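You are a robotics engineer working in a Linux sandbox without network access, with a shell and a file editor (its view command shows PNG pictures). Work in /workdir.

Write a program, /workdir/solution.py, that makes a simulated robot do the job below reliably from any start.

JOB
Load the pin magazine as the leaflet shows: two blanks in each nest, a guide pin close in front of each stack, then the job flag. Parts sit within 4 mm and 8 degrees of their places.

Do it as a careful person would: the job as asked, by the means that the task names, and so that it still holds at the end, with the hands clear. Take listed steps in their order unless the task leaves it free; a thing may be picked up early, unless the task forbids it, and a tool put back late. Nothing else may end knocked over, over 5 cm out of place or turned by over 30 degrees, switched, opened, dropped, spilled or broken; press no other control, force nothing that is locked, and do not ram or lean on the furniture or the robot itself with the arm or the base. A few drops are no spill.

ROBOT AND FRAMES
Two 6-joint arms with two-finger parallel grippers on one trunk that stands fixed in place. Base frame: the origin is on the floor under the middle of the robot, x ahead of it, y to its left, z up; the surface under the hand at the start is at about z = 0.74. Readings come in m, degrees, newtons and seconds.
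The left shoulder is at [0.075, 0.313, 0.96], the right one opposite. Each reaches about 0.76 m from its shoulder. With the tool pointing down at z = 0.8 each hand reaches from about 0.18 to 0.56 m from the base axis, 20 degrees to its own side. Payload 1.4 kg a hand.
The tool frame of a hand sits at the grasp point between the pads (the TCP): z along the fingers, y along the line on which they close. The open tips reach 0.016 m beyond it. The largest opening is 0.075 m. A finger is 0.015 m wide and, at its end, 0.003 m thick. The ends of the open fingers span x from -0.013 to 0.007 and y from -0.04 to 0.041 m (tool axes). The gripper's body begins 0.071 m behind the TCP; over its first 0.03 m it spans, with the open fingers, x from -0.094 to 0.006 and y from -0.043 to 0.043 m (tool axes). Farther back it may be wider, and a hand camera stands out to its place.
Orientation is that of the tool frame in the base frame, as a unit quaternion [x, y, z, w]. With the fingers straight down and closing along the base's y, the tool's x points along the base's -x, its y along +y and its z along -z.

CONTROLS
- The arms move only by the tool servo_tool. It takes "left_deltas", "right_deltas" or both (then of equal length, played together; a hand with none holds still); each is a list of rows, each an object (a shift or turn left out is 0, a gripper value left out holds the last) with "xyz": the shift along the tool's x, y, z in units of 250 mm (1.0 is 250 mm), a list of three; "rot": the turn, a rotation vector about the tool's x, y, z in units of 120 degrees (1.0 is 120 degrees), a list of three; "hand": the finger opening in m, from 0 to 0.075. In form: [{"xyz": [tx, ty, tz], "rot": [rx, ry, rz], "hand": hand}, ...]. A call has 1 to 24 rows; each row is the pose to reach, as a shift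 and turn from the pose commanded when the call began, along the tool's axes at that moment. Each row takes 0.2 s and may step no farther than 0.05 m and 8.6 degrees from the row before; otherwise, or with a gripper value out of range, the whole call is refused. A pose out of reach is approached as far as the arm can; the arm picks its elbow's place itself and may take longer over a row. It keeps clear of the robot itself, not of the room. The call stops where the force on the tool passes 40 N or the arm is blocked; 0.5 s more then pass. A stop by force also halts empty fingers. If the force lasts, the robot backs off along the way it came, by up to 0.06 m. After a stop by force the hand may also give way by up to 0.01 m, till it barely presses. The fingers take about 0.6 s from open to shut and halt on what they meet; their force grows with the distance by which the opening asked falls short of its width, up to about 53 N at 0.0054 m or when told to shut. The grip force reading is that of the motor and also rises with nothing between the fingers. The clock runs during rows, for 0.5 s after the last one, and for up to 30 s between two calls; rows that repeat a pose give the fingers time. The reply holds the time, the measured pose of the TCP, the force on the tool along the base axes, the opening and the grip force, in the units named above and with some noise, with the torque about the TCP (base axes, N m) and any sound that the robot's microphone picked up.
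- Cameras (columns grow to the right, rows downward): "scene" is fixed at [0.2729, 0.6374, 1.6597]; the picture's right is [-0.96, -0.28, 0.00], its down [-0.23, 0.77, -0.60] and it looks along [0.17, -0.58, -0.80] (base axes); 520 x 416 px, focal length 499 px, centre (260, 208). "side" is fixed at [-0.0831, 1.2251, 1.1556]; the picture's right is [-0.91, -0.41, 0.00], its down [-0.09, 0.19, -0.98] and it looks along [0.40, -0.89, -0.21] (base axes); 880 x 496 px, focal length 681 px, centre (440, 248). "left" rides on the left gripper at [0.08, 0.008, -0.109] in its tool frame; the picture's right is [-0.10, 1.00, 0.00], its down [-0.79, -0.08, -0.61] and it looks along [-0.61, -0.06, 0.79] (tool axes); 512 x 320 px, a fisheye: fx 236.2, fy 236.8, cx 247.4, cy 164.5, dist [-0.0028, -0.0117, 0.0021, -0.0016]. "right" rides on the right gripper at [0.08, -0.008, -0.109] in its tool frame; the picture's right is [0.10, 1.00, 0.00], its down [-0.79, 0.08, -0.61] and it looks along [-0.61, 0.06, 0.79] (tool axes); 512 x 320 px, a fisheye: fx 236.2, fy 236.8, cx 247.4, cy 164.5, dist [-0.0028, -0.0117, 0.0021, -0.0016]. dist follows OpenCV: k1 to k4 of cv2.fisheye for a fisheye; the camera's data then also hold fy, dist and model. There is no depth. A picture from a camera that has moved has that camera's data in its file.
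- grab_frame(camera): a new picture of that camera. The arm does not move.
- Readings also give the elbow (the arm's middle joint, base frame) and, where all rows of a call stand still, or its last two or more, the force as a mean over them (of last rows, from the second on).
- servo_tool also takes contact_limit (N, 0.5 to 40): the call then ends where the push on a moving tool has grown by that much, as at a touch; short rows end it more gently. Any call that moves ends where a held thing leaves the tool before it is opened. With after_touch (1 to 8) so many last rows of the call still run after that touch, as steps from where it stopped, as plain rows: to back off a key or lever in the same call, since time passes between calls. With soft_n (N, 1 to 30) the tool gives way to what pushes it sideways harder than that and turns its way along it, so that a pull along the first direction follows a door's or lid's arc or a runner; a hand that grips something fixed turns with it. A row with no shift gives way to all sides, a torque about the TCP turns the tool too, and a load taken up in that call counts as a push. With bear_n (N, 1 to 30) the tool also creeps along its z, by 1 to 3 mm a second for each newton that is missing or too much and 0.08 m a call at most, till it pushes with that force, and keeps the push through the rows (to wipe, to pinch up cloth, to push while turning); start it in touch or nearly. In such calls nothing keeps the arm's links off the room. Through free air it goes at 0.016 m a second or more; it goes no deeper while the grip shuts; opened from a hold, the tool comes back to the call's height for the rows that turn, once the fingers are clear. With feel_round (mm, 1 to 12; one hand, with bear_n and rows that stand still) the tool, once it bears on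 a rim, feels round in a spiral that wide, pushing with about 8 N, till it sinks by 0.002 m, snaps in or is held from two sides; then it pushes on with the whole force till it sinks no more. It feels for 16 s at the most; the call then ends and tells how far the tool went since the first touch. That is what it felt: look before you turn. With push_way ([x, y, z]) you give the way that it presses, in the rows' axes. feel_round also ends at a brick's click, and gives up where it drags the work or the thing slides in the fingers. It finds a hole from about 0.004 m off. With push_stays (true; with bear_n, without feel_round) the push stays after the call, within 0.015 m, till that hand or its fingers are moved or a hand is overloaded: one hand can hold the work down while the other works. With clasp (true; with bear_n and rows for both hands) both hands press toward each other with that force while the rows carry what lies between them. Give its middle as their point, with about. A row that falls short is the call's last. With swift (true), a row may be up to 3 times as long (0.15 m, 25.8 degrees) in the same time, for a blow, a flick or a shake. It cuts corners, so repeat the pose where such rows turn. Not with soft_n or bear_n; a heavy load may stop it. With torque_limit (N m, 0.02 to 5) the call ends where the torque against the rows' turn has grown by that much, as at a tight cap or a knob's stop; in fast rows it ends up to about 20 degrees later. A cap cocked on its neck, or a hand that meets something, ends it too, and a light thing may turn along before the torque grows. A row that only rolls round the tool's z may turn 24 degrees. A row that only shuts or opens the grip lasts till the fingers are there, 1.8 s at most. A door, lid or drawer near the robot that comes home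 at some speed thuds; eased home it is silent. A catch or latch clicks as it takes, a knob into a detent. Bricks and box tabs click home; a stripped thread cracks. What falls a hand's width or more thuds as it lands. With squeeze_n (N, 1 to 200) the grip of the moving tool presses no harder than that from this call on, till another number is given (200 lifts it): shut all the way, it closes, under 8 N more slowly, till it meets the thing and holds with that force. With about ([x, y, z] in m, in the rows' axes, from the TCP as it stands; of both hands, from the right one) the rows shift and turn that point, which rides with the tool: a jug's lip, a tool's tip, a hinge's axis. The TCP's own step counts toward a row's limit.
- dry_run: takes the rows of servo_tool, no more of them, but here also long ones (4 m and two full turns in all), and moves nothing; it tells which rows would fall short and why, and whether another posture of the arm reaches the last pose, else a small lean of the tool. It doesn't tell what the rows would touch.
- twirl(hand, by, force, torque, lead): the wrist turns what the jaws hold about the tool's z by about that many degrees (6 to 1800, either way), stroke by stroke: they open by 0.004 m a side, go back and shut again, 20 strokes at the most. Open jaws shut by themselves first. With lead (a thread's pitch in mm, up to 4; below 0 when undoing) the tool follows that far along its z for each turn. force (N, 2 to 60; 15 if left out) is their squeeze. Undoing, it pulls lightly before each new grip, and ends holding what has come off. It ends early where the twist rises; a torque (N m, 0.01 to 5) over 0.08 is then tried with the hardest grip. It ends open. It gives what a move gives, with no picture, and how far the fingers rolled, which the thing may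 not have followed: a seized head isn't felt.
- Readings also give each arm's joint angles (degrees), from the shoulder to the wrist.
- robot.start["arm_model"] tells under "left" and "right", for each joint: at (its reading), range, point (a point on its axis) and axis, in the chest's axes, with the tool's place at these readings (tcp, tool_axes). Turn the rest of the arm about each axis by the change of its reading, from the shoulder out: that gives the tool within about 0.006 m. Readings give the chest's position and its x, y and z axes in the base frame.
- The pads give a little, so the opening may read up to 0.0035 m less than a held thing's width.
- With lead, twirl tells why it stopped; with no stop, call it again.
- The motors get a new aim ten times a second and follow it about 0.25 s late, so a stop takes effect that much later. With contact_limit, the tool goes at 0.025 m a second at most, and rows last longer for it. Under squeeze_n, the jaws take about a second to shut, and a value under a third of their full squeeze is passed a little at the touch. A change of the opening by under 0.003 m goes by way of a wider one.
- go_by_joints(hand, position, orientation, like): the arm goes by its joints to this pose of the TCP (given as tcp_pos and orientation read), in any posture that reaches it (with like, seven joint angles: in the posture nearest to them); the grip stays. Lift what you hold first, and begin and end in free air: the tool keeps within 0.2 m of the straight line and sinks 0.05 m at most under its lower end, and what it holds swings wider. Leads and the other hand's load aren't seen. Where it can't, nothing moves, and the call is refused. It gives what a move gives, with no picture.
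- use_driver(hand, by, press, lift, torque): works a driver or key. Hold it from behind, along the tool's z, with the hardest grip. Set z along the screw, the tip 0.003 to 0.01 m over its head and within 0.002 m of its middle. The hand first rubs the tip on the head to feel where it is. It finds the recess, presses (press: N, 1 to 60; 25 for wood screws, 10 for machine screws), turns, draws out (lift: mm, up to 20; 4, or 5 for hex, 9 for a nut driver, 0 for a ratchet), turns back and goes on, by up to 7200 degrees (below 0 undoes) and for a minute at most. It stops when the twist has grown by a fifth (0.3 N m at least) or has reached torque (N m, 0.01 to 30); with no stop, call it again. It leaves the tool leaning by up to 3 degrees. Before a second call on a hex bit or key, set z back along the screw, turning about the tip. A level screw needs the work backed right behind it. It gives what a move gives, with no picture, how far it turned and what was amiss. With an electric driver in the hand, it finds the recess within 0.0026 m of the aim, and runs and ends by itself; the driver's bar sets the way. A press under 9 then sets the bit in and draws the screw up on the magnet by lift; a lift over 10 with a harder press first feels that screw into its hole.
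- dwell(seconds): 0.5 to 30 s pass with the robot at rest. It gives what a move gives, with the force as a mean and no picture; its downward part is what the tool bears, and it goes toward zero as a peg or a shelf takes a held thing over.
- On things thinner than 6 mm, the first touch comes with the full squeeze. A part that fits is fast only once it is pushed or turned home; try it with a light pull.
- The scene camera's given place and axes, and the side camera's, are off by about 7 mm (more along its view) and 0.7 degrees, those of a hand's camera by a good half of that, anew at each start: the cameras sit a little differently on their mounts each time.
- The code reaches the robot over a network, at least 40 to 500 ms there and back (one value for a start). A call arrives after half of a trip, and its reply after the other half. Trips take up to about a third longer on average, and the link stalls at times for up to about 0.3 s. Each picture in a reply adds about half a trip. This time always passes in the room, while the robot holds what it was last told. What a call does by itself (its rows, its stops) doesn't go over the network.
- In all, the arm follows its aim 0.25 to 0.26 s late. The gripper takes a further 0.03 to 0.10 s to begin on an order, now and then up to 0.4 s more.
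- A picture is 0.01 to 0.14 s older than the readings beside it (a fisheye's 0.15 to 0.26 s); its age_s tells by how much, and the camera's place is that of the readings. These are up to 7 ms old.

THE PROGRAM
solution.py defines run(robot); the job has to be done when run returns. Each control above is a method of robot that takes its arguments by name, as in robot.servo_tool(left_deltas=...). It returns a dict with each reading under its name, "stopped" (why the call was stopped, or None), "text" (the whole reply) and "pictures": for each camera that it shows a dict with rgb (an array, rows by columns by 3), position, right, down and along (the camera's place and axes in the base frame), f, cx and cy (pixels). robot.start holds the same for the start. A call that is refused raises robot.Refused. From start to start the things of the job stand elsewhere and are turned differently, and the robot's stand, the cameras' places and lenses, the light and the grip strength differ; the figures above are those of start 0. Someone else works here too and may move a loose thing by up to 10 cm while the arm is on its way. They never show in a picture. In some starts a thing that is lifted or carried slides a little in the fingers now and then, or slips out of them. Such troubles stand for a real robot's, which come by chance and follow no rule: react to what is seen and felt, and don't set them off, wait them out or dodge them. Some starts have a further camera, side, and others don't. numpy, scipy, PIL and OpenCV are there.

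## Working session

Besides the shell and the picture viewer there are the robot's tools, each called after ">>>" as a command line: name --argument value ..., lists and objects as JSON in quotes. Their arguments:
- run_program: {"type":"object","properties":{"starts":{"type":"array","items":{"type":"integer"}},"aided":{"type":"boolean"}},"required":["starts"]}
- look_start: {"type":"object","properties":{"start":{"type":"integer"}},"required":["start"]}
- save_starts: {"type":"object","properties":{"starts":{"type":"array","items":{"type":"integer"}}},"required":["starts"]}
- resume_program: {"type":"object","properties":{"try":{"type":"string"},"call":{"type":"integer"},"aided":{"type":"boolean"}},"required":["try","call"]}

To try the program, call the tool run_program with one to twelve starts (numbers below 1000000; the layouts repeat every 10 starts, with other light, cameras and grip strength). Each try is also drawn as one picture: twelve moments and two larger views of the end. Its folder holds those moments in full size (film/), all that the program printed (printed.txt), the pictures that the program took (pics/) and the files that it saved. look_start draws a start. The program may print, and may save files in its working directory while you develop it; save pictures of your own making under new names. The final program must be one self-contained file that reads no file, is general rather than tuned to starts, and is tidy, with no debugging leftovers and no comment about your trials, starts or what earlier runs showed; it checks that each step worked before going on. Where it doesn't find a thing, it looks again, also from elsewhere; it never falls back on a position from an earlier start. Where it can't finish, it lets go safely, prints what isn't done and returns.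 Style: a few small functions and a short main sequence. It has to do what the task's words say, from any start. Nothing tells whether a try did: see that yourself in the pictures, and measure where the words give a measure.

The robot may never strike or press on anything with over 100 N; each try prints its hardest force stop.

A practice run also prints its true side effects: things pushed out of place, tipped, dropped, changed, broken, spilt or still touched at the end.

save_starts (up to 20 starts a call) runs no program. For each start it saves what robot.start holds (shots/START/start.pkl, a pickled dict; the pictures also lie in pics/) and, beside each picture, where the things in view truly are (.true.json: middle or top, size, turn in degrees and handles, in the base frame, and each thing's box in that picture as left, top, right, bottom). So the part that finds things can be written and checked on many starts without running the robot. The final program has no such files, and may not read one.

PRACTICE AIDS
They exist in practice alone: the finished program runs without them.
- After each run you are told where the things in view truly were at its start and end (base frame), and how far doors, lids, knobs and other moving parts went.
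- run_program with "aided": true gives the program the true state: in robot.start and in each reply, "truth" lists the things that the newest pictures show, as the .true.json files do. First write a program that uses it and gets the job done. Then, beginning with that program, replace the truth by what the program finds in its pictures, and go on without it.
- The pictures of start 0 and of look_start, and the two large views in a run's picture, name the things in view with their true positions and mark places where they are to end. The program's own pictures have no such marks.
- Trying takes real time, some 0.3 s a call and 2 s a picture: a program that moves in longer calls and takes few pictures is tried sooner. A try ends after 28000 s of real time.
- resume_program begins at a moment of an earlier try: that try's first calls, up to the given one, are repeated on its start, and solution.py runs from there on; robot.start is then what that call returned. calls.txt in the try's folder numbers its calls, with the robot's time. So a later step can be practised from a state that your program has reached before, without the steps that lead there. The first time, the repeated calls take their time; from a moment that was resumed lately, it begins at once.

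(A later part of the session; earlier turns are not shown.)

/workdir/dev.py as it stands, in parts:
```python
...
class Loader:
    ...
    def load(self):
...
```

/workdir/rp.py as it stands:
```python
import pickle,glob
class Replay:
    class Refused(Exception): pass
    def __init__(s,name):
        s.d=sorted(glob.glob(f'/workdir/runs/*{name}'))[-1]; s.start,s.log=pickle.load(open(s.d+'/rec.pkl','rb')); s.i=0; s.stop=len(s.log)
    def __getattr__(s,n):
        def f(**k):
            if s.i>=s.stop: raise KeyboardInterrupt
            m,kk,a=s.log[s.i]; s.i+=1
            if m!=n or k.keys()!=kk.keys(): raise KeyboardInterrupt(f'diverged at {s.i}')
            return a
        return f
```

```bash
cd /workdir && cat src/2_vision.py
```

```text
# ---------------------------------------------------------------- estimation

class Belief:
    """Mean and covariance of everything that is uncertain, in slots of six numbers."""

    def __init__(self):
        self.mean, self.cov = np.zeros(0), np.zeros((0, 0))
        self.random = np.random.default_rng(0)
        self.jitter = self.add(np.zeros(6))

    def add(self, sigma):
        slot = np.arange(6) + len(self.mean)
        self.mean, self.cov = np.pad(self.mean, (0, 6)), np.pad(self.cov, (0, 6))
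        self.widen(slot, sigma)
        return slot

    def widen(self, slot, sigma):
        self.cov[slot, slot] += np.square(sigma)

    def forget(self, slot, sigma, keep=0.0):
        self.mean[slot] *= keep
        self.cov[slot] *= keep
        self.cov[:, slot] *= keep
        self.widen(slot, sigma * np.sqrt(1 - keep ** 2))

    def error(self, slot):
        return frame(*self.mean[slot].reshape(2, 3))

    def slope(self, pose_now, slots):
        """How the pose that pose_now() gives moves, in its own axes, with each number."""
        back, poses, slots = inv(pose_now()), [], slots[self.cov[slots, slots] > 0]
        for i in slots:
            self.mean[i] += 1e-5
            poses.append(pose_now())
            self.mean[i] -= 1e-5
        slope = np.zeros((6, len(self.mean)))
        slope[:, slots] = twist_of(back @ np.array(poses)).T / 1e-5
        return slope


class Body:
    """A thing that rides on a parent: another thing, an arm or nothing. Its error is in the parent's axes;
    in a hand it turns about the pads, and z runs along the thing."""

    def __init__(self, belief, shape, parent=None, home=np.eye(4), sigma=np.zeros(6)):
        self.belief, self.shape, self.slot = belief, shape, belief.add(sigma)
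        self.parent, self.home, self.misses = parent, home, 0

    def put(self, parent, home, sigma):
        self.parent, self.home, self.misses = parent, home, 0
        self.belief.forget(self.slot, sigma)

    def lose(self):
        """Count it as missing, but remember where it last was."""
        if isinstance(self.parent, Arm):
            self.parent.load = 0
        self.put(None, self.pose, 0)

    @property
    def local(self):
        if isinstance(self.parent, Arm):
            pivot = frame(PAD, np.arctan2(self.home[0, 2], self.home[2, 2]) * Y)
            return pivot @ self.belief.error(self.slot) @ inv(pivot) @ self.home
        local = self.belief.error(self.slot) @ self.home
        local[:3, 3] = place_of(self.home) + self.belief.mean[self.slot[:3]]
        return local

    @property
    def pose(self):
        return self.parent.pose @ self.local if self.parent else self.local

    @property
    def slots(self):
        return np.r_[self.slot, self.parent.slots] if self.parent else self.slot


def camera_pose(picture):
    axes = np.column_stack([picture["right"], picture["down"], picture["along"]])
    return frame(picture["position"], turn_of(axes))


class View:
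    """A picture with the camera (a Body) that took it."""

    def __init__(self, picture, camera, opening=None):
        self.camera, self.opening = camera, opening
        self.focal = np.array([picture["f"], picture.get("fy", picture["f"])])
        self.centre = np.array([picture["cx"], picture["cy"]])
        self.fisheye = np.r_[picture["dist"][::-1], 1] if picture.get("model") == "fisheye" else None
        self.image = cv2.GaussianBlur(np.float32(picture["rgb"]), (0, 0), 0.7)
        self.blurs = {}
        rows, columns = np.indices(self.image.shape[:2])
        blind = np.pad(np.zeros_like(rows[4:-4, 4:-4], bool), 4, constant_values=True)
        if self.fisheye is not None:
            blind |= np.hypot(columns - self.centre[0], rows - self.centre[1]) > 1.04 * self.focal[0]
        self.in_frame = np.float32(~blind)
        self.beside_hand = self.in_frame if opening is None else self.in_frame * ~self.hand_mask()

    def hand_mask(self):
        mask = np.zeros(self.image.shape[:2], np.uint8)
        for points in (finger_points(self.opening, 1), finger_points(self.opening, -1), palm_points(self.opening)):
            for piece in (points[points[:, 2] > -0.021], points[points[:, 2] < -0.019]):
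                if len(piece):
                    pixels = self.project(apply(inv(self.camera.local), piece))
                    cv2.fillConvexPoly(mask, cv2.convexHull(np.int32(pixels)), 1)
        return cv2.dilate(mask, np.ones((7, 7))) > 0

    def project(self, points):
        """Pixels of points that are given in the camera's axes."""
        if self.fisheye is None:
            return points[..., :2] / np.maximum(points[..., 2:], MM) * self.focal + self.centre
        angle = np.minimum(np.arctan2(norm(points[..., :2], axis=-1, keepdims=True), points[..., 2:]), 1.6)
        return unit(points[..., :2]) * angle * np.polyval(self.fisheye, angle ** 2) * self.focal + self.centre

    def pixels(self, points):
        return self.project(apply(inv(self.camera.pose), points))

    def blurred(self, sigma):
        if sigma not in self.blurs:
            self.blurs[sigma] = cv2.GaussianBlur(self.image, (0, 0), sigma)
        return self.blurs[sigma]


def sample(image, pixels, how=cv2.INTER_LINEAR):
    grid = np.float32(pixels.reshape(-1, *pixels.shape[-2:]))
    found = cv2.remap(image, grid, None, how, borderMode=cv2.BORDER_REPLICATE)
    return found.reshape(pixels.shape[:-1] + image.shape[2:])


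def contrast(outside, inside, polarity):
    change = outside - inside
    light, hue = change.mean(-1), 1.5 * (change[..., 0] - change[..., 2])
    return np.where(polarity == 0, np.hypot(light, hue), polarity * light)


def edge_geometry(view, pose, outline):
    """Pixels and outward normals of an outline, and how far each moves outward with the pose."""
    points = outline[:, :3]
    pixels = view.project(apply(pose, points))
    flow = np.stack([view.project(apply(pose, points + 1e-5 * axis)) - pixels for axis in np.eye(3)], -1) / 1e-5
    tangent, outward = (np.einsum("nij,nj->ni", flow, outline[:, i:i + 3]) for i in (3, 6))
    normals = unit(tangent[:, ::-1] * [-1, 1])
    normals *= np.where((normals * outward).sum(1) < 0, -1, 1)[:, None]
    along = np.einsum("ni,nij->nj", normals, flow)
    return pixels, normals, np.column_stack([along, np.cross(points, along)])


def nearest_edges(view, pixels, normals, polarity, reach):
    """Distance to the likeliest edge along each normal, and its strength from 0 to 1."""
    steps = np.arange(-reach - 1, reach + 1.1, 0.5)
    colours = sample(view.image, pixels[:, None] + normals[:, None] * steps[:, None], cv2.INTER_CUBIC)
    slope = contrast(colours[:, 2:], colours[:, :-2], polarity[:, None]) / (colours.mean((1, 2))[:, None] + 20)
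    before, here, after, steps = slope[:, :-2], slope[:, 1:-1], slope[:, 2:], steps[2:-2]
    peaks = np.where((here >= before) & (here > after) & (here > 0.02), here, 0)
    best = np.arange(len(pixels)), (np.sqrt(peaks) * np.exp(-(steps / reach) ** 2)).argmax(1)
    between = 0.25 * (before - after)[best] / np.minimum((before - 2 * here + after)[best], -1e-6)
    strength = np.clip((peaks[best] - 0.02) / 0.04, 0, 1)
    return np.where(strength > 0, steps[best[1]] + between, 0), strength


def rough_match(view, pose, outline, cov, random):
    """The small move of the pose, drawn from cov, that best lays the outline on the picture."""
    outline = outline[::1 + len(outline) // 120]
    _, normals, slope = edge_geometry(view, pose, outline)
    doubt = np.sqrt(np.einsum("ni,ij,nj->n", slope, cov, slope).mean())
    root, middle, scatter = np.linalg.cholesky(cov), np.zeros(6), 2.5 * np.eye(6)
    for turn, gap in enumerate(np.geomspace(np.clip(doubt / 2, 1.5, 6), 1.5, 9 if doubt > 4 else 4)):
        draws = random.multivariate_normal(middle, scatter, 300 if turn or doubt < 4 else 2500)
        moves = draws @ root.T
        pixels = view.project(apply(pose @ frame(moves[:, :3], moves[:, 3:]), outline[:, :3]))
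        outside, inside = (sample(view.blurred(round(gap) / 2), pixels + way * gap * normals) for way in (1, -1))
        edge = np.tanh(5 * contrast(outside, inside, outline[:, 9]) / ((outside + inside).mean(-1) + 40))
        score = (edge * sample(view.in_frame, pixels)).sum(1) - 0.3 * (draws ** 2).sum(1)
        best = draws[np.argsort(-score)[:25]]
        middle, scatter = best.mean(0), 1.3 * np.cov(best.T) + 1e-3 * np.eye(6)
    return root @ middle


def pin_rise(view, pin):
    """How much higher than believed the smooth shank of a pin ends at its top; 0 if that does not show."""
    solid, eye = PIN.solids[0], place_of(inv(pin.pose) @ view.camera.pose)
    rises = np.arange(-30, 20, 0.5) * MM
    across = solid.half[0] * heading(bearing(eye) + np.linspace(-0.6, 0.6, 7))
    points = across + np.outer(solid.height - solid.chamfer[1] + rises, UP)[:, None]
    shades = np.log(sample(view.image, view.pixels(apply(pin.pose, points))).mean(-1) + 20)
    change = abs(shades[2:] - shades[:-2]).mean(1)
    DBG.cands.append(change)  #D
    ends = np.flatnonzero((change[:-1] > 0.075) & (change[:-1] > change[1:]))
    return rises[ends[0] + 1] if len(ends) else 0.0


def match(view, body, outline_now, least, off=np.inf):
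    """The share of an outline that fits the picture; from the least share on, it corrects the belief."""
    belief = body.belief

    def seen_pose():
        return inv(view.camera.pose) @ body.pose @ belief.error(belief.jitter)

    outline = outline_now()
    if len(outline) < 10:
        return 0.0
    belief.forget(belief.jitter, spread(norm(place_of(seen_pose())) + 0.05, 0.05))
    prior, slots = belief.mean.copy(), np.r_[view.camera.slots, body.slots, belief.jitter]
    slope = belief.slope(seen_pose, slots)
    cov = slope @ belief.cov @ slope.T
    ray = unit(place_of(inv(seen_pose())))
    across = np.pad(np.eye(3) - np.outer(ray, ray), (0, 3))
    move = rough_match(view, seen_pose(), outline, inv(inv(cov) + across / off ** 2), belief.random)
    belief.mean += belief.cov @ slope.T @ np.linalg.solve(cov, move)
    for reach in (5, 4, 3, 2.5, 2, 2):
        if reach in (5, 3):
            outline, slope = outline_now(), belief.slope(seen_pose, slots)
            cross = belief.cov @ slope.T
            cov = np.pad(slope @ cross, (0, 1)) + np.diag([0] * 6 + [0.2 ** 2])  # the last: blur's bias
        if len(outline) < 10:
            belief.mean = prior
            return 0.0
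        pixels, normals, rows = edge_geometry(view, seen_pose(), outline)
        gaps, strength = nearest_edges(view, pixels, normals, outline[:, 9], reach)
        wanted, misses = gaps + rows @ slope @ (belief.mean - prior), gaps
        rows = np.column_stack([rows, np.ones(len(rows))])
        for _ in range(3):
            weighted = rows.T * strength / (1 + (misses / (0.35 * reach)) ** 2) ** 2
            gain = np.linalg.solve(np.eye(7) + weighted @ rows @ cov, weighted)
            misses = wanted - rows @ cov @ gain @ wanted
        belief.mean = prior + cross @ (gain @ wanted)[:6]
    share = np.mean((strength > 0.25) & (abs(misses) < 1))
    surprise = np.sqrt((gain @ wanted) @ cov @ (gain @ wanted))
    DBG.match(view, body, pixels, normals, gaps, strength, misses, share, surprise, least)  #D
    share *= surprise < 8
    if share < least:
        belief.mean = prior
        return share
    belief.cov -= cross @ (gain @ rows)[:6, :6] @ cross.T
    belief.cov = (belief.cov + belief.cov.T) / 2
    return share


# ---------------------------------------------------------------- finding things on the table

CELL = 3 * MM
PLAN = np.stack(np.meshgrid(np.arange(0.2, 0.95, CELL), np.arange(-0.75, 0.75, CELL), TABLE, indexing="ij"),
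                -1)[:, :, 0]
IN_REACH = np.hypot(PLAN[..., 0] - 0.06, abs(PLAN[..., 1]) - 0.3) < 0.79


def ramp(value, start, end):
    return np.clip((value - start) / (end - start), 0, 1)


def colour_maps(view):
    """How much each pixel looks like each material, judged against the table's colour."""
    pixels = view.pixels(PLAN[25:170:4, 80:-80:4])
    colours = sample(view.image, pixels)[sample(view.beside_hand, pixels) > 0.5]
    brown = colours[colours[:, 0] > 1.12 * colours[:, 2]]
    table = np.median(brown, 0) if len(brown) else view.image.mean((0, 1))
    red, green, blue = np.moveaxis(np.log((view.image + 8) / (table + 8)), 2, 0)
    cool = blue - red
    grey = ramp(cool, 0.08, 0.2) * ramp(cool, 0.8, 0.65)
    return {"metal": np.maximum(grey * ramp(red, -0.6, -0.35), ramp(blue, 0.35, 0.5) * ramp(red, 0, 0.1)),
            "black": np.maximum(grey * ramp(red, -0.1, -0.35), ramp(red, -0.7, -1) * ramp(cool, 0.8, 0.65)),
            "blue": ramp(cool, 0.6, 0.8),
            "yellow": ramp(green - blue, 0.2, 0.45),
            "table": ramp(abs(cool), 0.2, 0.08) * ramp(red, -0.9, -0.6)}


def stencil(solid, yaw, margin):
    """The solid's footprint, grown by margin, on cells of the plan."""
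    count = int((norm(solid.half) + 0.02) / CELL)
    steps = np.arange(-count, count + 1) * CELL
    points = apply(frame(turn=-yaw * UP), lattice(steps, steps, [0.5]))
    inside = solid_distance(solid._replace(height=1.0), points) < margin
    return np.float32(inside.reshape(len(steps), -1))


def candidates(view, ground, wanted, table, solid, count):
    """Scores and poses on the ground, best first, where the solid's footprint has the wanted colour."""
    floors = [view.pixels(ground + z * UP) for z in (0.15 * solid.height, solid.height)]
    low, top = (sample(wanted * view.beside_hand, pixels) for pixels in floors)
    filled = 0.35 * low + 0.65 * top if solid.is_round else np.minimum(low, top)
    free = np.maximum(*(sample((0.4 * table + 0.6 * (1 - wanted)) * view.beside_hand, pixels) for pixels in floors))
    yaws = [0] if solid.is_round else np.arange(0, 180, 3) * DEG
    scores = []
    for yaw in yaws:
        inside, ring = stencil(solid, yaw, 0), stencil(solid, yaw, 12 * MM) - stencil(solid, yaw, 3 * MM)
        scores.append(cv2.filter2D(filled, -1, inside / inside.sum()) * cv2.filter2D(free, -1, ring / ring.sum()))
    steep = unit(place_of(view.camera.pose) - ground)[..., 2] > 0.22
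    score, yaw, found = np.max(scores, 0) * steep * IN_REACH, np.take(yaws, np.argmax(scores, 0)), []
    while len(found) < count and score.max() > 0.3:
        best = np.unravel_index(score.argmax(), score.shape)
        found.append((score[best], frame(ground[best], yaw[best] * UP)))
        score[norm(PLAN - PLAN[best], axis=2) < max(2 * solid.half.min(), 0.035)] = 0
    return found


def resting(body):
    """Where on its parent a body is to be sought: a hole keeps it in place."""
    return body.home if in_hole(body) and body.shape is PIN else body.local


def looseness(thing, pose):
    """How far a body, or a part at a seat, may be from a pose on its parent."""
    if isinstance(thing.parent, Arm):
        return spread((1, 0.4, 1), (0.5, 1, 0.5)) if thing.shape is PIN else spread((2, 0.4, 6), (0.5, 5, 0.5))
    if in_hole(thing):
        return spread((0.4, 0.4, 0), (1.2, 1.2, 4 * (thing.shape is FLAG)))
    if is_lying(pose):
        return spread((5, 5, 0), (0, 0, 5))
    return spread((4, 4, 0), (0, 0, 2 * (not thing.shape.solids[-1].is_round)))


class Scene:
    """The things on the table, and what the cameras tell about them."""

    def __init__(self, robot):
        self.robot, self.belief = robot, Belief()
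        self.cameras = {name: Body(self.belief, None, None, camera_pose(picture), spread(7, 0.6))
                        for name, picture in sorted(robot.start["pictures"].items()) if name in ("scene", "side")}
        self.table, self.magazine, self.rack = (Body(self.belief, shape) for shape in (None, MAGAZINE, RACK))
        self.things = [self.magazine, self.rack] + [Body(self.belief, shape) for shape in 4 * [LARGE, SMALL]]
        for shape, place in zip(4 * [PIN] + [FLAG], RACK_HOLES):
            self.things.append(Body(self.belief, shape, self.rack, frame(place), spread((0.4, 0.4, 0), 0.5)))
        self.seats = seats_of(self.magazine)

    @property
    def missing(self):
        return [body for body in self.things if not body.parent]

    @property
    def bodies(self):
        missing = self.missing
        return [body for body in self.things if body.parent and body.parent not in missing]

    def fixed_view(self, name):
        return View(self.robot.grab_frame(camera=name)["pictures"][name], self.cameras[name])

    def outline(self, view, body):
        """The edges of a body that the view should show, and their share of all its edges."""
        pose, eye = body.pose, place_of(view.camera.pose)
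        own_eye = apply(inv(pose), eye[None])[0]
        step = np.clip(3 * norm(own_eye) / view.focal[0], 1.5 * MM, 5 * MM)
        pieces = [(solid, rod_outline(solid, own_eye, step) if solid.is_round
                   else box_outline(solid, own_eye, 1.5 * step, int(body.shape is MAGAZINE)))
                  for solid in body.shape.solids]
        if len(body.shape.holes):
            pieces.append((body.shape.solids[0], holes_outline(body.shape.holes, step)))
        rows = np.vstack([piece for _, piece in pieces])
        owners = np.concatenate([np.full(len(piece), id(solid)) for solid, piece in pieces])
        points = apply(pose, rows[:, :3])
        pixels = view.pixels(points)
        seen = sample(view.beside_hand, pixels) > 0.5
        if view.opening is not None:
            in_tool = apply(inv(view.camera.parent.pose), points)
            between = (abs(in_tool[:, 1]) < view.opening / 2 + 3 * MM) & (norm(in_tool, axis=1) < 0.045)
            seen |= between & (sample(view.in_frame, pixels) > 0.5)
        for other in self.bodies:
            local = apply(inv(other.pose), np.vstack([eye, points]))
            for solid in other.shape.solids:
                seen &= ~solid_hides(solid, local[0], local[1:]) | ((owners == id(solid)) & (other is body))
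        return rows[seen], seen.mean()

    def sight(self, view, body, least=0.6, off=np.inf):
        """Find a body near where it is believed to be; gives the share of its outline that fits."""
        return match(view, body, lambda: self.outline(view, body)[0], least, off)

    def adopt(self, view, body, guesses, least):
        """Move a body to the best fitting of some (parent, pose) guesses, if any fits."""
        belief, shares = self.belief, []
        for parent, pose in guesses:
            before = belief.mean.copy(), belief.cov.copy(), body.parent, body.home, body.misses
            doubt = 1 + min(body.misses, 1) if body.parent else 2 if parent is self.table else 1
            body.parent = parent
            body.put(parent, pose, doubt * looseness(body, pose))
            edges, in_view = self.outline(view, body)
            shows = in_view > 0.4 and len(edges) >= 18
            shares.append(self.sight(view, body, least, np.inf if before[2] else 3.5 * MM) if shows else 0)
            if shares[-1] == max(shares):
                best = belief.mean, belief.cov, body.parent, body.home, body.misses
            belief.mean, belief.cov, body.parent, body.home, body.misses = before
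        if max(shares, default=0) >= least:
            belief.mean, belief.cov, body.parent, body.home, body.misses = best
        return max(shares, default=0) >= least

    def track(self, view, body, loose, plain=0.5):
        """Sight a body, also a little aside if it is loose; None if too little of it would show.
        It counts as a miss if a plain share of it should show and does not."""
        if body.shape is PIN and body.parent is view.camera.parent and abs(rise := pin_rise(view, body)) > 1.5 * MM:
            DBG.line.append(f"RISE{rise * 1e3:.1f}")  #D
            body.home = body.home @ frame(rise * UP)
            self.belief.widen(body.slot, spread(UP, 0))
        edges, in_view = self.outline(view, body)
        if len(edges) < 14:
            return None
        share = self.sight(view, body, 0.8 if loose else 0.6)
        found = share >= 0.6
        if loose and share < 0.8:
            found = (self.adopt(view, body, [(body.parent, resting(body))], max(share + 0.15, 0.7))
                     or found and self.sight(view, body) >= 0.6)
        body.misses = 0 if found else body.misses + (in_view > plain and share < 0.45)
        return bool(found)

    def spots(self, view, material, solid, count):
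        """Where a solid of some material may rest, on the table or on a plate, that is no known thing."""
        maps, ground = colour_maps(view), PLAN.copy()
        known = np.zeros(view.image.shape[:2], np.uint8)
        for body in self.bodies:
            for piece in body.shape.solids:
                if piece.half.min() > 0.04:
                    on_plate = solid_distance(piece, apply(inv(body.pose), PLAN + 0.01 * UP)) < 0
                    ground[on_plate, 2] += piece.foot[2] + piece.height
                else:
                    pixels = view.pixels(apply(body.pose, solid_points(piece)))
                    cv2.fillConvexPoly(known, cv2.convexHull(np.int32(pixels.round())), 1)
        return candidates(view, ground, maps[material] * (1 - known), maps["table"], solid, count)

    def find_magazine(self, view):
        """Its nests look alike, so it is also tried a nest farther either way."""
        ways = [frame(along * (NESTS[1] - NESTS[0]) * MM * X, half * np.pi * UP)
                for along, half in product((-1, 0, 1), (0, 1))]
        spots = self.spots(view, MAGAZINE.material, MAGAZINE.solids[0], 2)
        self.adopt(view, self.magazine, [(self.table, pose @ way) for (_, pose), way in product(spots, ways)], 0.72)

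    def find_rack(self, view):
        """Its ends are told apart by the flag, or else by the way it stood before."""
        yellow = cv2.GaussianBlur(colour_maps(view)["yellow"], (0, 0), 2)
        head = RACK_HOLES[-1] + lattice((-10, 0, 10), [0], (42, 52, 67)) * MM

        def likelihood(pose):
            return sample(yellow, view.pixels(apply(pose, head))).mean() + 0.02 * pose[:2, 0] @ self.rack.home[:2, 0]

        guesses = [(self.table, max(pose, pose @ frame(turn=np.pi * UP), key=likelihood))
                   for _, pose in self.spots(view, RACK.material, RACK.solids[0], 2)]
        self.adopt(view, self.rack, guesses, 0.72)

    def guesses(self, view, shape):
        """Ranked groups of guesses for a missing part: it may stand somewhere, sit in a seat or lie."""
        close = view.opening is not None
        if close or is_blank(shape):
            for score, pose in self.spots(view, shape.material, shape.solids[0], 14 if is_blank(shape) else 2):
                yield score + 2 * is_blank(shape), shape, [(self.table, pose)]
        for seat in self.seats + self.hole_seats(shape) if close else []:
            if seat.shape is shape and self.is_free(seat):
                yield 1, shape, [(seat.parent, seat.pose)]
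        if close or not is_blank(shape):
            lying, solid = laid_down(shape)
            turns = frame(turn=np.outer(np.arange(0, 181, 30 if is_blank(shape) else 180) * DEG, UP))
            for score, pose in self.spots(view, shape.material, solid, 2):
                yield score, shape, [(self.table, pose @ turn @ lying) for turn in turns]

    def survey(self, view):
        """Look in a view for the things that are missing."""
        if not self.magazine.parent:
            self.find_magazine(view)
        if not self.rack.parent:
            self.find_rack(view)
        shapes = {body.shape.name: body.shape for body in self.missing if body.shape.tip_heights}
        groups = [group for shape in shapes.values() for group in self.guesses(view, shape)]
        for rank, shape, guesses in sorted(groups, key=lambda group: -group[0]):
            wanted = [body for body in self.missing if body.shape is shape]
            if wanted and self.is_free(Seat("", shape, *guesses[0])):
                if self.adopt(view, wanted[0], guesses, 0.75):
                    DBG("FOUND", shape.name, round(float(rank), 2), DBG.true(self, wanted[0]))  #D

    def hole_seats(self, shape):
        """All ways for a pin or the flag to stand in a hole."""
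        holes = [(self.rack, place) for place in RACK_HOLES]
        holes += [(self.magazine, level(hole) + HOLE_FLOOR * MM * UP) for hole in MAGAZINE.holes]
        quarters = range(0 if is_blank(shape) else 4 if shape is FLAG else 1)
        return [Seat("a free hole", shape, parent, frame(place, quarter * np.pi / 2 * UP))
                for (parent, place), quarter in product(holes, quarters)]

    def is_free(self, seat, skip=(), room=-2 * MM):
        """Whether the seat is known, with some room round the middle of a part that would sit there."""
        solid = seat.shape.solids[0]
        middle = apply(seat.parent.pose @ seat.pose, (0.5 if is_blank(seat.shape) else 0.8) * solid.height * UP[None])
        skip = [*skip, self.rack] + [body for body in self.bodies if isinstance(body.parent, Arm)]
        least = min(solid.half[0], solid.height / 2) + room
        return seat.parent not in self.missing and self.distance(middle, skip)[0] > least

    def occupant(self, seat):
        """The part that stands at or near a seat, and how far it is off as a share of what is allowed."""
        for body in self.bodies if seat.parent.parent else []:
            off = inv(seat.parent.pose @ seat.pose) @ body.pose
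            near = norm(place_of(off)) < 0.02 and not is_lying(off)
            if body.shape is seat.shape and near and not isinstance(body.parent, Arm):
                turn = abs(wrapped(2 * bearing(off[:3, 0]))) / 2 * (body.shape is FLAG)
                return body, max(norm(place_of(off) / (4, 4, 16)) / MM, turn / (8 * DEG))
        return None, np.inf

    def distance(self, points, skip=(), enough=0.02):
        """From each point to the nearest thing or the robot's beam, up to a distance that is enough."""
        nearest = np.minimum(solid_distance(BEAM, points), enough)
        for body in self.bodies:
            if body not in skip:
                local = apply(inv(body.pose), points)
                for solid in body.shape.solids:
                    near = np.flatnonzero(abs(local[:, 0] - solid.foot[0]) < solid.half[0] + enough)
                    near = near[abs(local[near, 1] - solid.foot[1]) < solid.half[1] + enough]
                    nearest[near] = np.minimum(nearest[near], solid_distance(solid, local[near]))
        return nearest

    def clearance(self, poses, points, skip=()):
        """For each pose, the room between points that ride on it and the things or the table."""
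        cloud = apply(poses, points)
        room = np.minimum(cloud[..., 2] - TABLE, 0.02)
        low = (cloud[..., 2] < TABLE + 0.125) | (cloud[..., 0] < 0.21)
        room[low] = np.minimum(room[low], self.distance(cloud[low], skip))
        return room.min(-1)
```

```bash
cd /workdir && grep -h TRIAL runs/025*/out.txt; cat dbg.py; cat lg.sh; cat ed.py; cat st.py; cat pas.py
```

```text
[54] TRIAL gui 0 0 2 [-0.1  0.2 -2.2] [-7.3] [0.  0.4 1.1] [-13.8] 45.6
[67] TRIAL gui 1.5 0 2 [0.1 2.3 0.1] [-7.5] [1.6 0.7 0.6] [-12.3] 45.4
[76] TRIAL gui -1.5 0 2 [-0.   0.4 -2.1] [-3.3] [ 0.6 -0.8  0.6] [-11.9] 45.5
[87] TRIAL gui 0 1.5 2 [-1.2  2.2  0. ] [-2.4] [ 0.3 -1.   3.6] [-12.9] 45.7
[99] TRIAL gui 0 -1.5 2 [ 1.1  2.9 -0.7] [-5.6] [2.  0.  1.1] [-10.8] 45.7
[113] TRIAL gui 1.5 0 3 [0.8 5.6 0.5] [0.5] [-0.2 -0.4  4.5] [0.6] 46.4
[125] TRIAL gui 0 1.5 3 [-1.5  0.8 -0.8] [-10.3] [0.9 0.9 0.2] [-15.] 46.8
[145] TRIAL gui 0 0 2 [0.1 3.4 0.5] [0.4] [-1.7 -0.6  2.6] [-1.5] 45.9
[174] TRIAL gui 0 0 2 [-0.3  0.3 -3. ] [-6.2] [ 0.  -2.1  1.5] [-12.9] 45.6
[190] TRIAL gui 1.5 0 2 [ 2.3  2.  -0.5] [-8.8] [-2.1  1.4  0.3] [-11.4] 45.4
[204] TRIAL gui -1.5 0 2 [-0.6 -0.6 -1.8] [-3.3] [-2.4  1.1  0.1] [-2.8] 45.4
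[217] TRIAL gui 0 1.5 2 [1.8 3.  5.4] [-3.9] [ 1.7 -1.2  1.2] [-7.8] 45.3
[234] TRIAL gui 0 -1.5 2 [1.4 1.3 1.2] [-4.3] [-2.6  2.2 -0.1] [-10.8] 45.2
[244] TRIAL gui 1.5 0 3 [ 2.4  1.5 -0. ] [-7.8] [-1.4  1.3  0.5] [-13.1] 45.4
[255] TRIAL gui 0 1.5 3 [-0.5  0.9  0.6] [-2.9] [-2.  -0.1  2.7] [-8.1] 45.6
[267] TRIAL gui 0 0 2 [3.4 2.6 4.6] [-2.4] [-0.3  1.7  0.6] [-9.1] 45.2
[307] TRIAL job 0 0 2 [1.4 1.  0.8] [-3.1] [-2.5  2.5  0.5] [-14.4] 45.5
[321] TRIAL job 1.5 0 2 [-0.6  1.1 -3. ] [-11.3] [-3.4  4.8 -0.3] [-17.] 45.6
[337] TRIAL job -1.5 0 2 [-0.   0.1 -2.6] [-5.8] [ 2.1 -0.7  1.6] [-16.] 45.6
[352] TRIAL job 0 1.5 2 [-2.5 -0.  -1. ] [-1.8] [-1.2  1.6  1.5] [-15.8] 45.7
[363] TRIAL job 0 -1.5 2 [-0.1  1.  -5.3] [-5.3] [-0.3  0.7  0.7] [-18.3] 45.7
[380] TRIAL job 1.5 0 3 [ 0.9  1.3 -1.4] [-3.3] [0.1 0.5 2.5] [-13.8] 45.8
[391] TRIAL job 0 1.5 3 [-1.3  0.1  0.9] [-1.4] [ 0.1 -0.1  2.8] [-14.3] 45.7
[410] TRIAL job 0 0 2 [-0.3  1.1 -3.5] [-6.4] [ 3.3 -3.2  0. ] [-14.2] 45.9
[57] TRIAL gui 0 0 2 [-1.   1.  -2.3] [-3.4] [ 2.1 -1.4 -0.7] [-11.] 35.3
[68] TRIAL gui 1.5 0 2 [-0.   0.8 -3. ] [-5.6] [ 0.7 -2.8 -0.5] [-11.7] 35.7
[78] TRIAL gui -1.5 0 2 [ 0.1 -0.3 -4.5] [-5.6] [ 1.2 -1.7 -0.6] [-11.7] 35.9
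[90] TRIAL gui 0 1.5 2 [-1.5  0.6 -2.4] [-4.5] [ 1.2 -2.4 -0.3] [-11.8] 35.8
[100] TRIAL gui 0 -1.5 2 [ 0.2  0.9 -3.4] [-5.7] [ 0.5  1.5 -1. ] [-12.3] 36.0
[109] TRIAL gui 1.5 0 3 [-1.   4.1 -1.1] [-1.2] [-1.7  1.8  4.2] [-0.6] 36.0
[119] TRIAL gui 0 1.5 3 [-2.1  3.3 -1.1] [-1.2] [-0.4  1.1  4.7] [-0.8] 36.1
[129] TRIAL gui 0 0 2 [-0.2  1.6 -2.3] [-3.5] [ 0.4 -1.3  0.3] [-4.1] 36.0
[156] TRIAL gui 0 0 2 [-0.6  1.4 -2.2] [-7.] [ 0.4 -0.4  1.8] [-11.3] 35.2
[170] TRIAL gui 1.5 0 2 [ 0.   0.8 -2.9] [-8.5] [-2.3  0.7 -0.5] [-11.3] 35.7
[179] TRIAL gui -1.5 0 2 [-0.7  1.3 -1.3] [-3.6] [-0.3  1.   1.7] [-3.9] 35.9
[192] TRIAL gui 0 1.5 2 [-1.8  1.5  0.3] [-5.3] [-1.9  1.4 -0.6] [-8.9] 36.0
[204] TRIAL gui 0 -1.5 2 [ 1.   1.  -1.4] [-4.3] [ 2.1 -0.9  1.6] [-10.6] 36.1
[215] TRIAL gui 1.5 0 3 [-0.5  2.4 -2.4] [-9.5] [-1.4  1.9  1. ] [-12.4] 36.2
[225] TRIAL gui 0 1.5 3 [-1.8 -0.2 -2.6] [-4.4] [ 1.1 -1.8  1. ] [-10.9] 36.2
[234] TRIAL gui 0 0 2 [-0.6  0.7 -1.9] [-3.5] [-0.4  0.   2. ] [-10.1] 36.3
[261] TRIAL job 0 0 2 [-1.4  0.4 -2.4] [-6.4] [ 1.4 -0.4  1.2] [-15.6] 24.9
[275] TRIAL job 1.5 0 2 [-0.6  2.8 -1.1] [-1.3] [ 2.2 -1.3  1.8] [-11.2] 25.6
[285] TRIAL job -1.5 0 2 [-0.2 -0.4 -3.6] [-4.5] [ 1.5 -1.9 -0.7] [-14.4] 25.8
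[295] TRIAL job 0 1.5 2 [-1.6  1.1 -1.2] [-7.1] [ 0.1 -0.6  0.8] [-14.4] 25.9
[306] TRIAL job 0 -1.5 2 [ 0.7  1.1 -0.4] [-6.3] [0.5 0.8 1.4] [-15.2] 25.9
[320] TRIAL job 1.5 0 3 [-0.1  1.9 -0.7] [-5.9] [-1.4  0.4  1.2] [-15.] 25.9
[330] TRIAL job 0 1.5 3 [-2.1  1.6 -0.6] [-3.6] [-2.9  1.7  1.5] [-14.7] 25.8
[339] TRIAL job 0 0 2 [-1.5  0.4 -0.3] [-3.5] [-2.8  2.9  0.7] [-14.4] 25.9
# ---- development harness (never part of the final file)
import pickle as _pk, time as _tm
class _Dbg:
    def __init__(s): s.views=[]; s.quiet=False; s.truth=[]; s.n=0; s.keep=False; s.line=[]; s.cands=[]; s.moves=[]; s.marks={}; s.seen=[]
    def match(s,view,body,pixels,normals,gaps,strength,misses,share,surprise,least):
        name=body.shape.name if getattr(body,'shape',None) else 'fingers'
        ok=share>=least and surprise<=7
        s.line.append(f"{name[:2]}{'' if ok else '!'}{share:.2f}/{surprise:.1f}/{len(gaps)}")
        s.marks.setdefault(s.n,[]).append((np.float32(pixels+normals*(gaps-misses)[:,None]),(strength>.25)&(abs(misses)<1),ok))
        s.seen.append((s.n,name,inv(view.camera.pose)@body.pose@body.belief.error(body.belief.jitter),share,ok,len(gaps)))
        if s.keep:
            if not hasattr(view,'marks'): view.marks=[]; view.n=s.n; s.views.append(view)
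            view.marks.append((pixels+normals*(gaps-misses)[:,None],(strength>.25)&(abs(misses)<1),ok))
    def cand(s,*a): s.cands.append(a)
    def __call__(s,*a):
        if not s.quiet:
            with np.printoptions(precision=1,suppress=True,linewidth=200):
                if s.line: print('      see',' '.join(s.line))
                print(f'[{s.n}]',*a)
        s.line=[]
    def true(s,scene,body):
        "estimate minus truth of a body's middle, in the magazine's axes (mm), and true tilt"
        T=[t for t in s.truth if t['name']==body.shape.name]; m=getattr(s,'mag',None)
        if not T or not m: return ''
        h=max(x.foot[2]+x.height for x in body.shape.solids)/2
        rel=inv(scene.magazine.pose)@body.pose; e=apply(rel,np.array([[0,0,h]]))[0]
        B=inv(frame([*m['centre'][:2],TABLE],m['yaw']*DEG*UP)); P=apply(B,np.array([t['centre'] for t in T])); i=norm(P-e,axis=1).argmin()
        return f"est {(e*1e3).round(1)} tilt {np.degrees(np.arccos(min(1,rel[2,2]))):.1f} yaw {np.degrees(bearing(rel[:3,0])):.0f} | est-true {((e-P[i])*1e3).round(1)} true tilt {T[i]['tilt']} yaw {T[i]['yaw']-m['yaw']}"
    def draw(s,view,k=2):
        im=cv2.resize(np.uint8(255*np.clip(view.image/255,0,1)**.8),None,fx=k,fy=k,interpolation=cv2.INTER_CUBIC)
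        for px,good,ok in view.marks:
            for u,g in zip(px,good):
                u=np.clip((u+.5)*k-.5,-9,9999).round().astype(int); cv2.rectangle(im,tuple(u),tuple(u+(k>1.4)),((0,255,0) if ok else (0,200,255)) if g else (255,0,0),-1)
        if view.opening is not None: im=im[::-1,::-1].copy()
        cv2.putText(im,str(view.n),(5,25),0,.8,(255,0,0),2); return im
DBG=_Dbg()
class Recorder:
    def __init__(s,r):
        s.r=r; s.start=dict(r.start); s.Refused=r.Refused; s.log=[]; s.note(r.start)
        if len(s.start.get('pictures',{}))<3:
            s.start['pictures']={}
            for c in ('left','right','scene'):
                a=r.grab_frame(camera=c); s.note(a); s.start['pictures'].update(a['pictures'])
            for h in ('left','right'):
                a=r.go_by_joints(hand=h,position=list(s.start[h+'_tcp_pos']),orientation=list(s.start[h+'_orientation']))
    def note(s,a):
        if a.get('truth'):
            DBG.truth=a['truth']
            for t in a['truth']:
                if 'maga' in t['name']: DBG.mag=t
    def __getattr__(s,n):
        def f(**k):
            a=getattr(s.r,n)(**k); s.log.append((n,k,a)); DBG.n+=1; s.note(a)
            odd={x:y for x,y in a.items() if y and not x.startswith(('left_','right_','chest','left joints','right joints')) and x not in('text','time','truth','pictures','taken','stops so far')}
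            if odd: DBG('REPLY',odd)
            return a
        return f
    def save(s):
        _pk.dump((s.start,s.log),open('rec.pkl','wb')); _pk.dump((DBG.moves,DBG.marks),open('dbg.pkl','wb')); _pk.dump(DBG.seen,open('seen.pkl','wb')); _pk.dump(DBG.states,open('states.pkl','wb'))
def _named(robot): return dict({k:v for k,v in globals().items() if isinstance(v,Shape) or isinstance(v,type) and v.__module__==Shape.__module__},robot=robot,refused=robot.Refused)
def dump_state(L):
    import io
    ids={id(v):k for k,v in _named(L.scene.robot).items()}; f=io.BytesIO()
    class P(_pk.Pickler):
        def persistent_id(s,o): return ids.get(id(o))
    P(f).dump((L,DBG.truth,getattr(DBG,'mag',None),DBG.n)); return f.getvalue()
def load_state(data,robot):
    import io
    named=_named(robot)
    class U(_pk.Unpickler):
        def persistent_load(s,k): return named[k]
    L,DBG.truth,DBG.mag,DBG.n=U(io.BytesIO(data)).load(); return L
DBG.states={}
#!/bin/bash
# lg.sh run from to [see]
d=$(ls -d /workdir/runs/*$1 | tail -1)
awk -v a=$2 -v b=$3 -v s=${4:-0} '/^      see/{p=$0;next} /^\[/{n=substr($1,2)+0} n>=a&&n<=b{if(s&&p)print p; print} {p=""}' $d/out.txt | sed 's/look //; s/ yaw [-0-9.]*//g; s/est-true/e/; s/true tilt/tt/; s/  */ /g; s/\[ /[/g; s/ \]/]/g' | cut -c1-${5:-200}
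def sub(f,*pairs):
    import glob
    p=glob.glob(f'/workdir/src/{f}_*.py')[0] if isinstance(f,int) else f
    s=open(p).read()
    for a,b in zip(pairs[::2],pairs[1::2]):
        if isinstance(a,tuple):
            assert s.count(a[0])==1,(a[0],s.count(a[0])); i=s.index(a[0]); j=s.index(a[1],i+1) if a[1] else len(s); s=s[:i]+b+s[j:]
        else:
            assert s.count(a)==1,(a,s.count(a)); s=s.replace(a,b)
    open(p,'w').write(s)
from dev import *
from rp import Replay
import sys,pickle,os
np.set_printoptions(precision=2,suppress=True,linewidth=200)
def state(run,n):
    r=Replay(run); f=f'v/states_{run}.pkl'; S=pickle.load(open(f if os.path.exists(f) else r.d+'/states.pkl','rb'))
    R=Recorder(r); r.i=n; return load_state(S[n],R),r
"passive replay of the carries of a run with the present vision: pas.py run [kind] [verbose]"
from st import *
import re,io,contextlib
def carry(run,n,end,mv):
    L,r=state(run,n); sc=L.scene; out=[]
    seat=next((s for s in sc.seats if s.name==mv),None)
    if not seat or L.held: return out
    f=f'v/mv_{run}_{n}.pkl'
    if not os.path.exists(f):
        m=cheapest(L.moves_for(L.parts_for(seat),seat),sc.belief.random,0); pickle.dump((L.arms.index(m.arm),sc.things.index(m.part),m.grip,m.start),open(f,'wb'))
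    a,p,grip,start=pickle.load(open(f,'rb')); arm,part=L.arms[a],sc.things[p]
    part.put(part.parent,start,.6*looseness(part,start)); phase=0
    for i in range(n,end):
        name,k,rep=r.log[i]
        if name=='grab_frame':
            if k['camera']!=arm.side: break
            r.i=DBG.n=i; f=io.StringIO()
            try:
                with contextlib.redirect_stdout(f): L.look(arm,part,*[seat.parent]*(phase==1),again=False)
            except Setback as e: print(i+1,e); break
            t=f.getvalue(); m=re.search(r'est-true \[(.*?)\]',t)
            if m: out.append((i+1,phase,np.array(m[1].split(),float),t,(inv(sc.magazine.pose)@arm.pose)[:3,1]))
        else:
            for x in L.arms:
                if f'{x.side}_deltas' in k or k.get('hand')==x.side: x.read(rep)
            if rep['stopped']: break
            h=k.get(f'{arm.side}_deltas',[{}])[0].get('hand')
            if h==0 and phase==0:
                play = twist_of(inv(arm.pose) @ part.pose @ grip) * [1, 0, 1, 0, 1, 0]; phase=1
                part.put(arm, frame(play[:3], play[3:]) @ inv(grip), spread((1.2, 0.5, 1.2), (0.4, 0.8, 0.4)))
            elif h and phase==1: break
    return out
if __name__=='__main__':
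  for run in sys.argv[1].split(','):
    M=re.findall(r'\[(\d+)\] MOVE (.*?) (?:left|right)',open(glob.glob(f'runs/*{run}')[0]+'/out.txt').read()) if (glob:=__import__('glob')) else 0
    for (n,mv),(e,_) in zip(M,M[1:]+[(len(Replay(run).log),0)]):
        if len(sys.argv)>2 and sys.argv[2] not in mv: continue
        o=[x for x in carry(run,int(n),min(int(e),int(n)+60),mv) if x[1]==1]
        if not o: continue
        E=np.array([[x[2]@np.cross(x[4],UP),x[2]@x[4],x[2][2]] for x in o]); sh=[float(re.search(r'(?:gu|jo|la|sm)!?([0-9.]+)',x[3])[1]) for x in o]
        print(run[-2:],n,mv[4:9],'fwd/side/z first',E[0].round(1),'3rd',E[min(2,len(E)-1)].round(1),'last',E[-1].round(1),'share',np.round([np.mean(sh),min(sh)],2))
        if len(sys.argv)>3: print(''.join(x[3] for x in o[:4]))
```

```bash
cd /workdir && export OMP_NUM_THREADS=1 OPENBLAS_NUM_THREADS=1 && grep -c RISE runs/015*/out.txt; for r in 23 27 28 32 24 34; do echo "== $r"; awk '/^      see/{p=$0;next} /^\[/{ if (p ~ /RISE/) {match(p,/RISE[-0-9.]*/); printf "%s%s ", $1, substr(p,RSTART+4,RLENGTH-4)}; p=""}' runs/015_start$r/out.txt; echo; done; ./lg.sh 015_start27 425 456 1 220; cat ov.py
```

```text
runs/015_start23/out.txt:2
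runs/015_start24/out.txt:0
runs/015_start27/out.txt:5
runs/015_start28/out.txt:0
runs/015_start32/out.txt:0
runs/015_start34/out.txt:0
== 23
[327]-25.0 [352]-24.0 
== 27
[454]-16.0 [481]-28.5 [501]-11.0 [529]-14.5 [554]-20.5 
== 28

== 32

== 24

== 34

 see (2.0) (1.4) (2.5) (1.5) (0.9) ma0.86/2.4/582 sm!0.76/0.6/41 sm!0.85/0.4/40 sm0.76/0.5/41 sm0.92/1.8/59 la0.92/0.9/62 sm1.00/0.2/28 la1.00/0.9/24
[429] left est [42.8 18.9 74.] tilt 0.4 | e [-0.7 1.1 0.] tt 1 F [3.7 -0.9 -0.5]
 see ma0.88/1.8/492 sm0.97/0.6/33 la0.87/0.7/52 sm0.92/1.5/50 la1.00/0.7/18 sm1.00/0.4/22
[434] left est [42.6 20.4 72.] tilt 0.0 | e [-0.2 0.5 -0.] tt 0 F [1.7 0.1 1.7]
[434] MOVE the guide pin of nest 1 left 1.4 pitch 35 spin -180 tip [-2.6 0. 77.] off [0. 0. 6.]
 see ma!0.77/2.3/182 ma0.78/2.3/182 ra1.00/2.2/62 gu0.91/0.9/54 gu0.94/0.9/49 gu0.92/0.7/49 jo0.95/0.7/41 gu0.97/0.4/35
[438] left est [18.7 251.7 52.] tilt 0.2 | e [0. 1.1 -0.] tt 0 F [4. 1.1 0.9]
 see ma0.81/1.5/165 ra1.00/1.6/71 gu0.84/0.4/58 gu0.92/0.6/63 gu0.94/0.2/47 jo0.92/0.7/37 gu0.97/0.4/35
[440] left est [18.7 251.7 52.] tilt 0.2 | e [0.1 1.1 -0.] tt 0 F [0. -0.7 0.9]
 see (0.4) (1.0) ma0.87/2.0/168 ra1.00/2.3/98 gu0.86/0.4/63 gu0.99/0.8/71 gu0.94/0.1/31 jo0.92/1.4/38 gu0.97/0.8/34
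[442] left est [18.8 251.9 52.] tilt 0.2 | e [0.1 1.3 -0.] tt 0 F [1.1 0.4 2.1]
[443] closed 0.0109 [-1.1 -0.4 2.1]
 see ma1.00/1.5/45 gu0.95/0.4/86
[447] left est [-128.9 -26.9 170.] tilt 0.9 | e [-0.7 -0.3 0.] tt 0 F [2.3 -0.2 -0.5]
 see ma0.88/2.2/120 gu0.88/0.4/48 la0.96/1.6/46 sm0.93/1.5/56 sm0.79/0.6/19
[449] left est [-128.5 -29. 82.4] tilt 0.5 | e [-0.1 -0.5 -0.6] tt 0 F [0. -0.9 0.2]
 see (2.1) (0.6) ma0.89/1.1/181 gu0.84/0.3/37 la0.98/1.9/53 sm0.91/1.2/65 sm0.80/0.4/25
[452] left est [-129.3 -21. 75.1] tilt 0.6 | e [-0.8 -0.5 0.1] tt 1 F [-1.1 -0.2 -0.8]
 see ma0.88/1.7/201 RISE-16.0 la0.96/1.5/57 sm0.94/1.2/71 sm0.87/1.0/15 sm0.91/0.4/22
[454] left est [-129.2 -21. 42.7] tilt 0.1 | e [-0.8 -0.5 -16.3] tt 1 F [0.7 -0.4 0.7]
[454] depth -0.8 [-0.3 0.5 -27.3]
"overlay sheet: ov.py run first last [step] ; or ov.py run n1,n2,..."
import sys,glob,pickle,cv2,numpy as np
d=sorted(glob.glob(f'runs/*{sys.argv[1]}'))[-1]; start,log=pickle.load(open(d+'/rec.pkl','rb')); _,marks=pickle.load(open(d+'/dbg.pkl','rb'))
G=[i+1 for i,(n,k,a) in enumerate(log) if n=='grab_frame']
N=[min(G,key=lambda g:abs(g-int(x))) for x in sys.argv[2].split(',') if x] if ',' in sys.argv[2] else [g for g in G if int(sys.argv[2])<=g<=int(sys.argv[3])][::int(sys.argv[4]) if len(sys.argv)>4 else 1]
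N=N[:12]; k=1 if len(N)>4 else 1.5 if len(N)>1 else 2.5; ims=[]; c=3 if len(N)>4 else 2 if len(N)>1 else 1
for n in N:
    cam,p=list(log[n-1][2]['pictures'].items())[0]
    im=cv2.resize(np.uint8(255*(p['rgb']/255)**.8),None,fx=k,fy=k,interpolation=cv2.INTER_CUBIC)
    for px,good,ok in marks.get(n,[]):
        for u,g in zip(px,good):
            u=np.clip((u+.5)*k-.5,-9,9999).round().astype(int); cv2.rectangle(im,tuple(u),tuple(u+(k>1.4)),((0,255,0) if ok else (0,200,255)) if g else (255,0,0),-1)
    if cam in('left','right'): im=im[::-1,::-1].copy()
    else: im=cv2.resize(im,(int(512*k),int(320*k)),interpolation=cv2.INTER_AREA)
    cv2.putText(im,str(n),(5,25),0,.8,(255,0,0),2); ims.append(im)
ims+=[ims[0]*0]*(-len(ims)%c)
cv2.imwrite('v/a.png',np.vstack([np.hstack(ims[i:i+c]) for i in range(0,len(ims),c)])[:,:,::-1])
```

```bash
cd /workdir && cat > zc.py <<'E'
"crop round the fingers: zc.py run:n run:n ..."
import sys,glob,pickle,cv2,numpy as np
ims=[];cache={}
for a in sys.argv[1:]:
    run,n=a.split(':'); d=sorted(glob.glob(f'runs/*{run}'))[-1]
    if d not in cache: cache[d]=pickle.load(open(d+'/rec.pkl','rb'))[1]
    cam,p=list(cache[d][int(n)-1][2]['pictures'].items())[0]
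    im=np.uint8(255*(p['rgb']/255)**.8)[::-1,::-1][100:260,205:325]
    im=cv2.resize(im,None,fx=3,fy=3,interpolation=cv2.INTER_CUBIC); cv2.putText(im,n,(5,25),0,.8,(255,0,0),2); ims.append(im)
cv2.imwrite('v/a.png',np.hstack(ims)[:,:,::-1])
E
python zc.py 015_start27:452 015_start27:454 015_start27:501 015_start23:327
```

```text
(no output)
```

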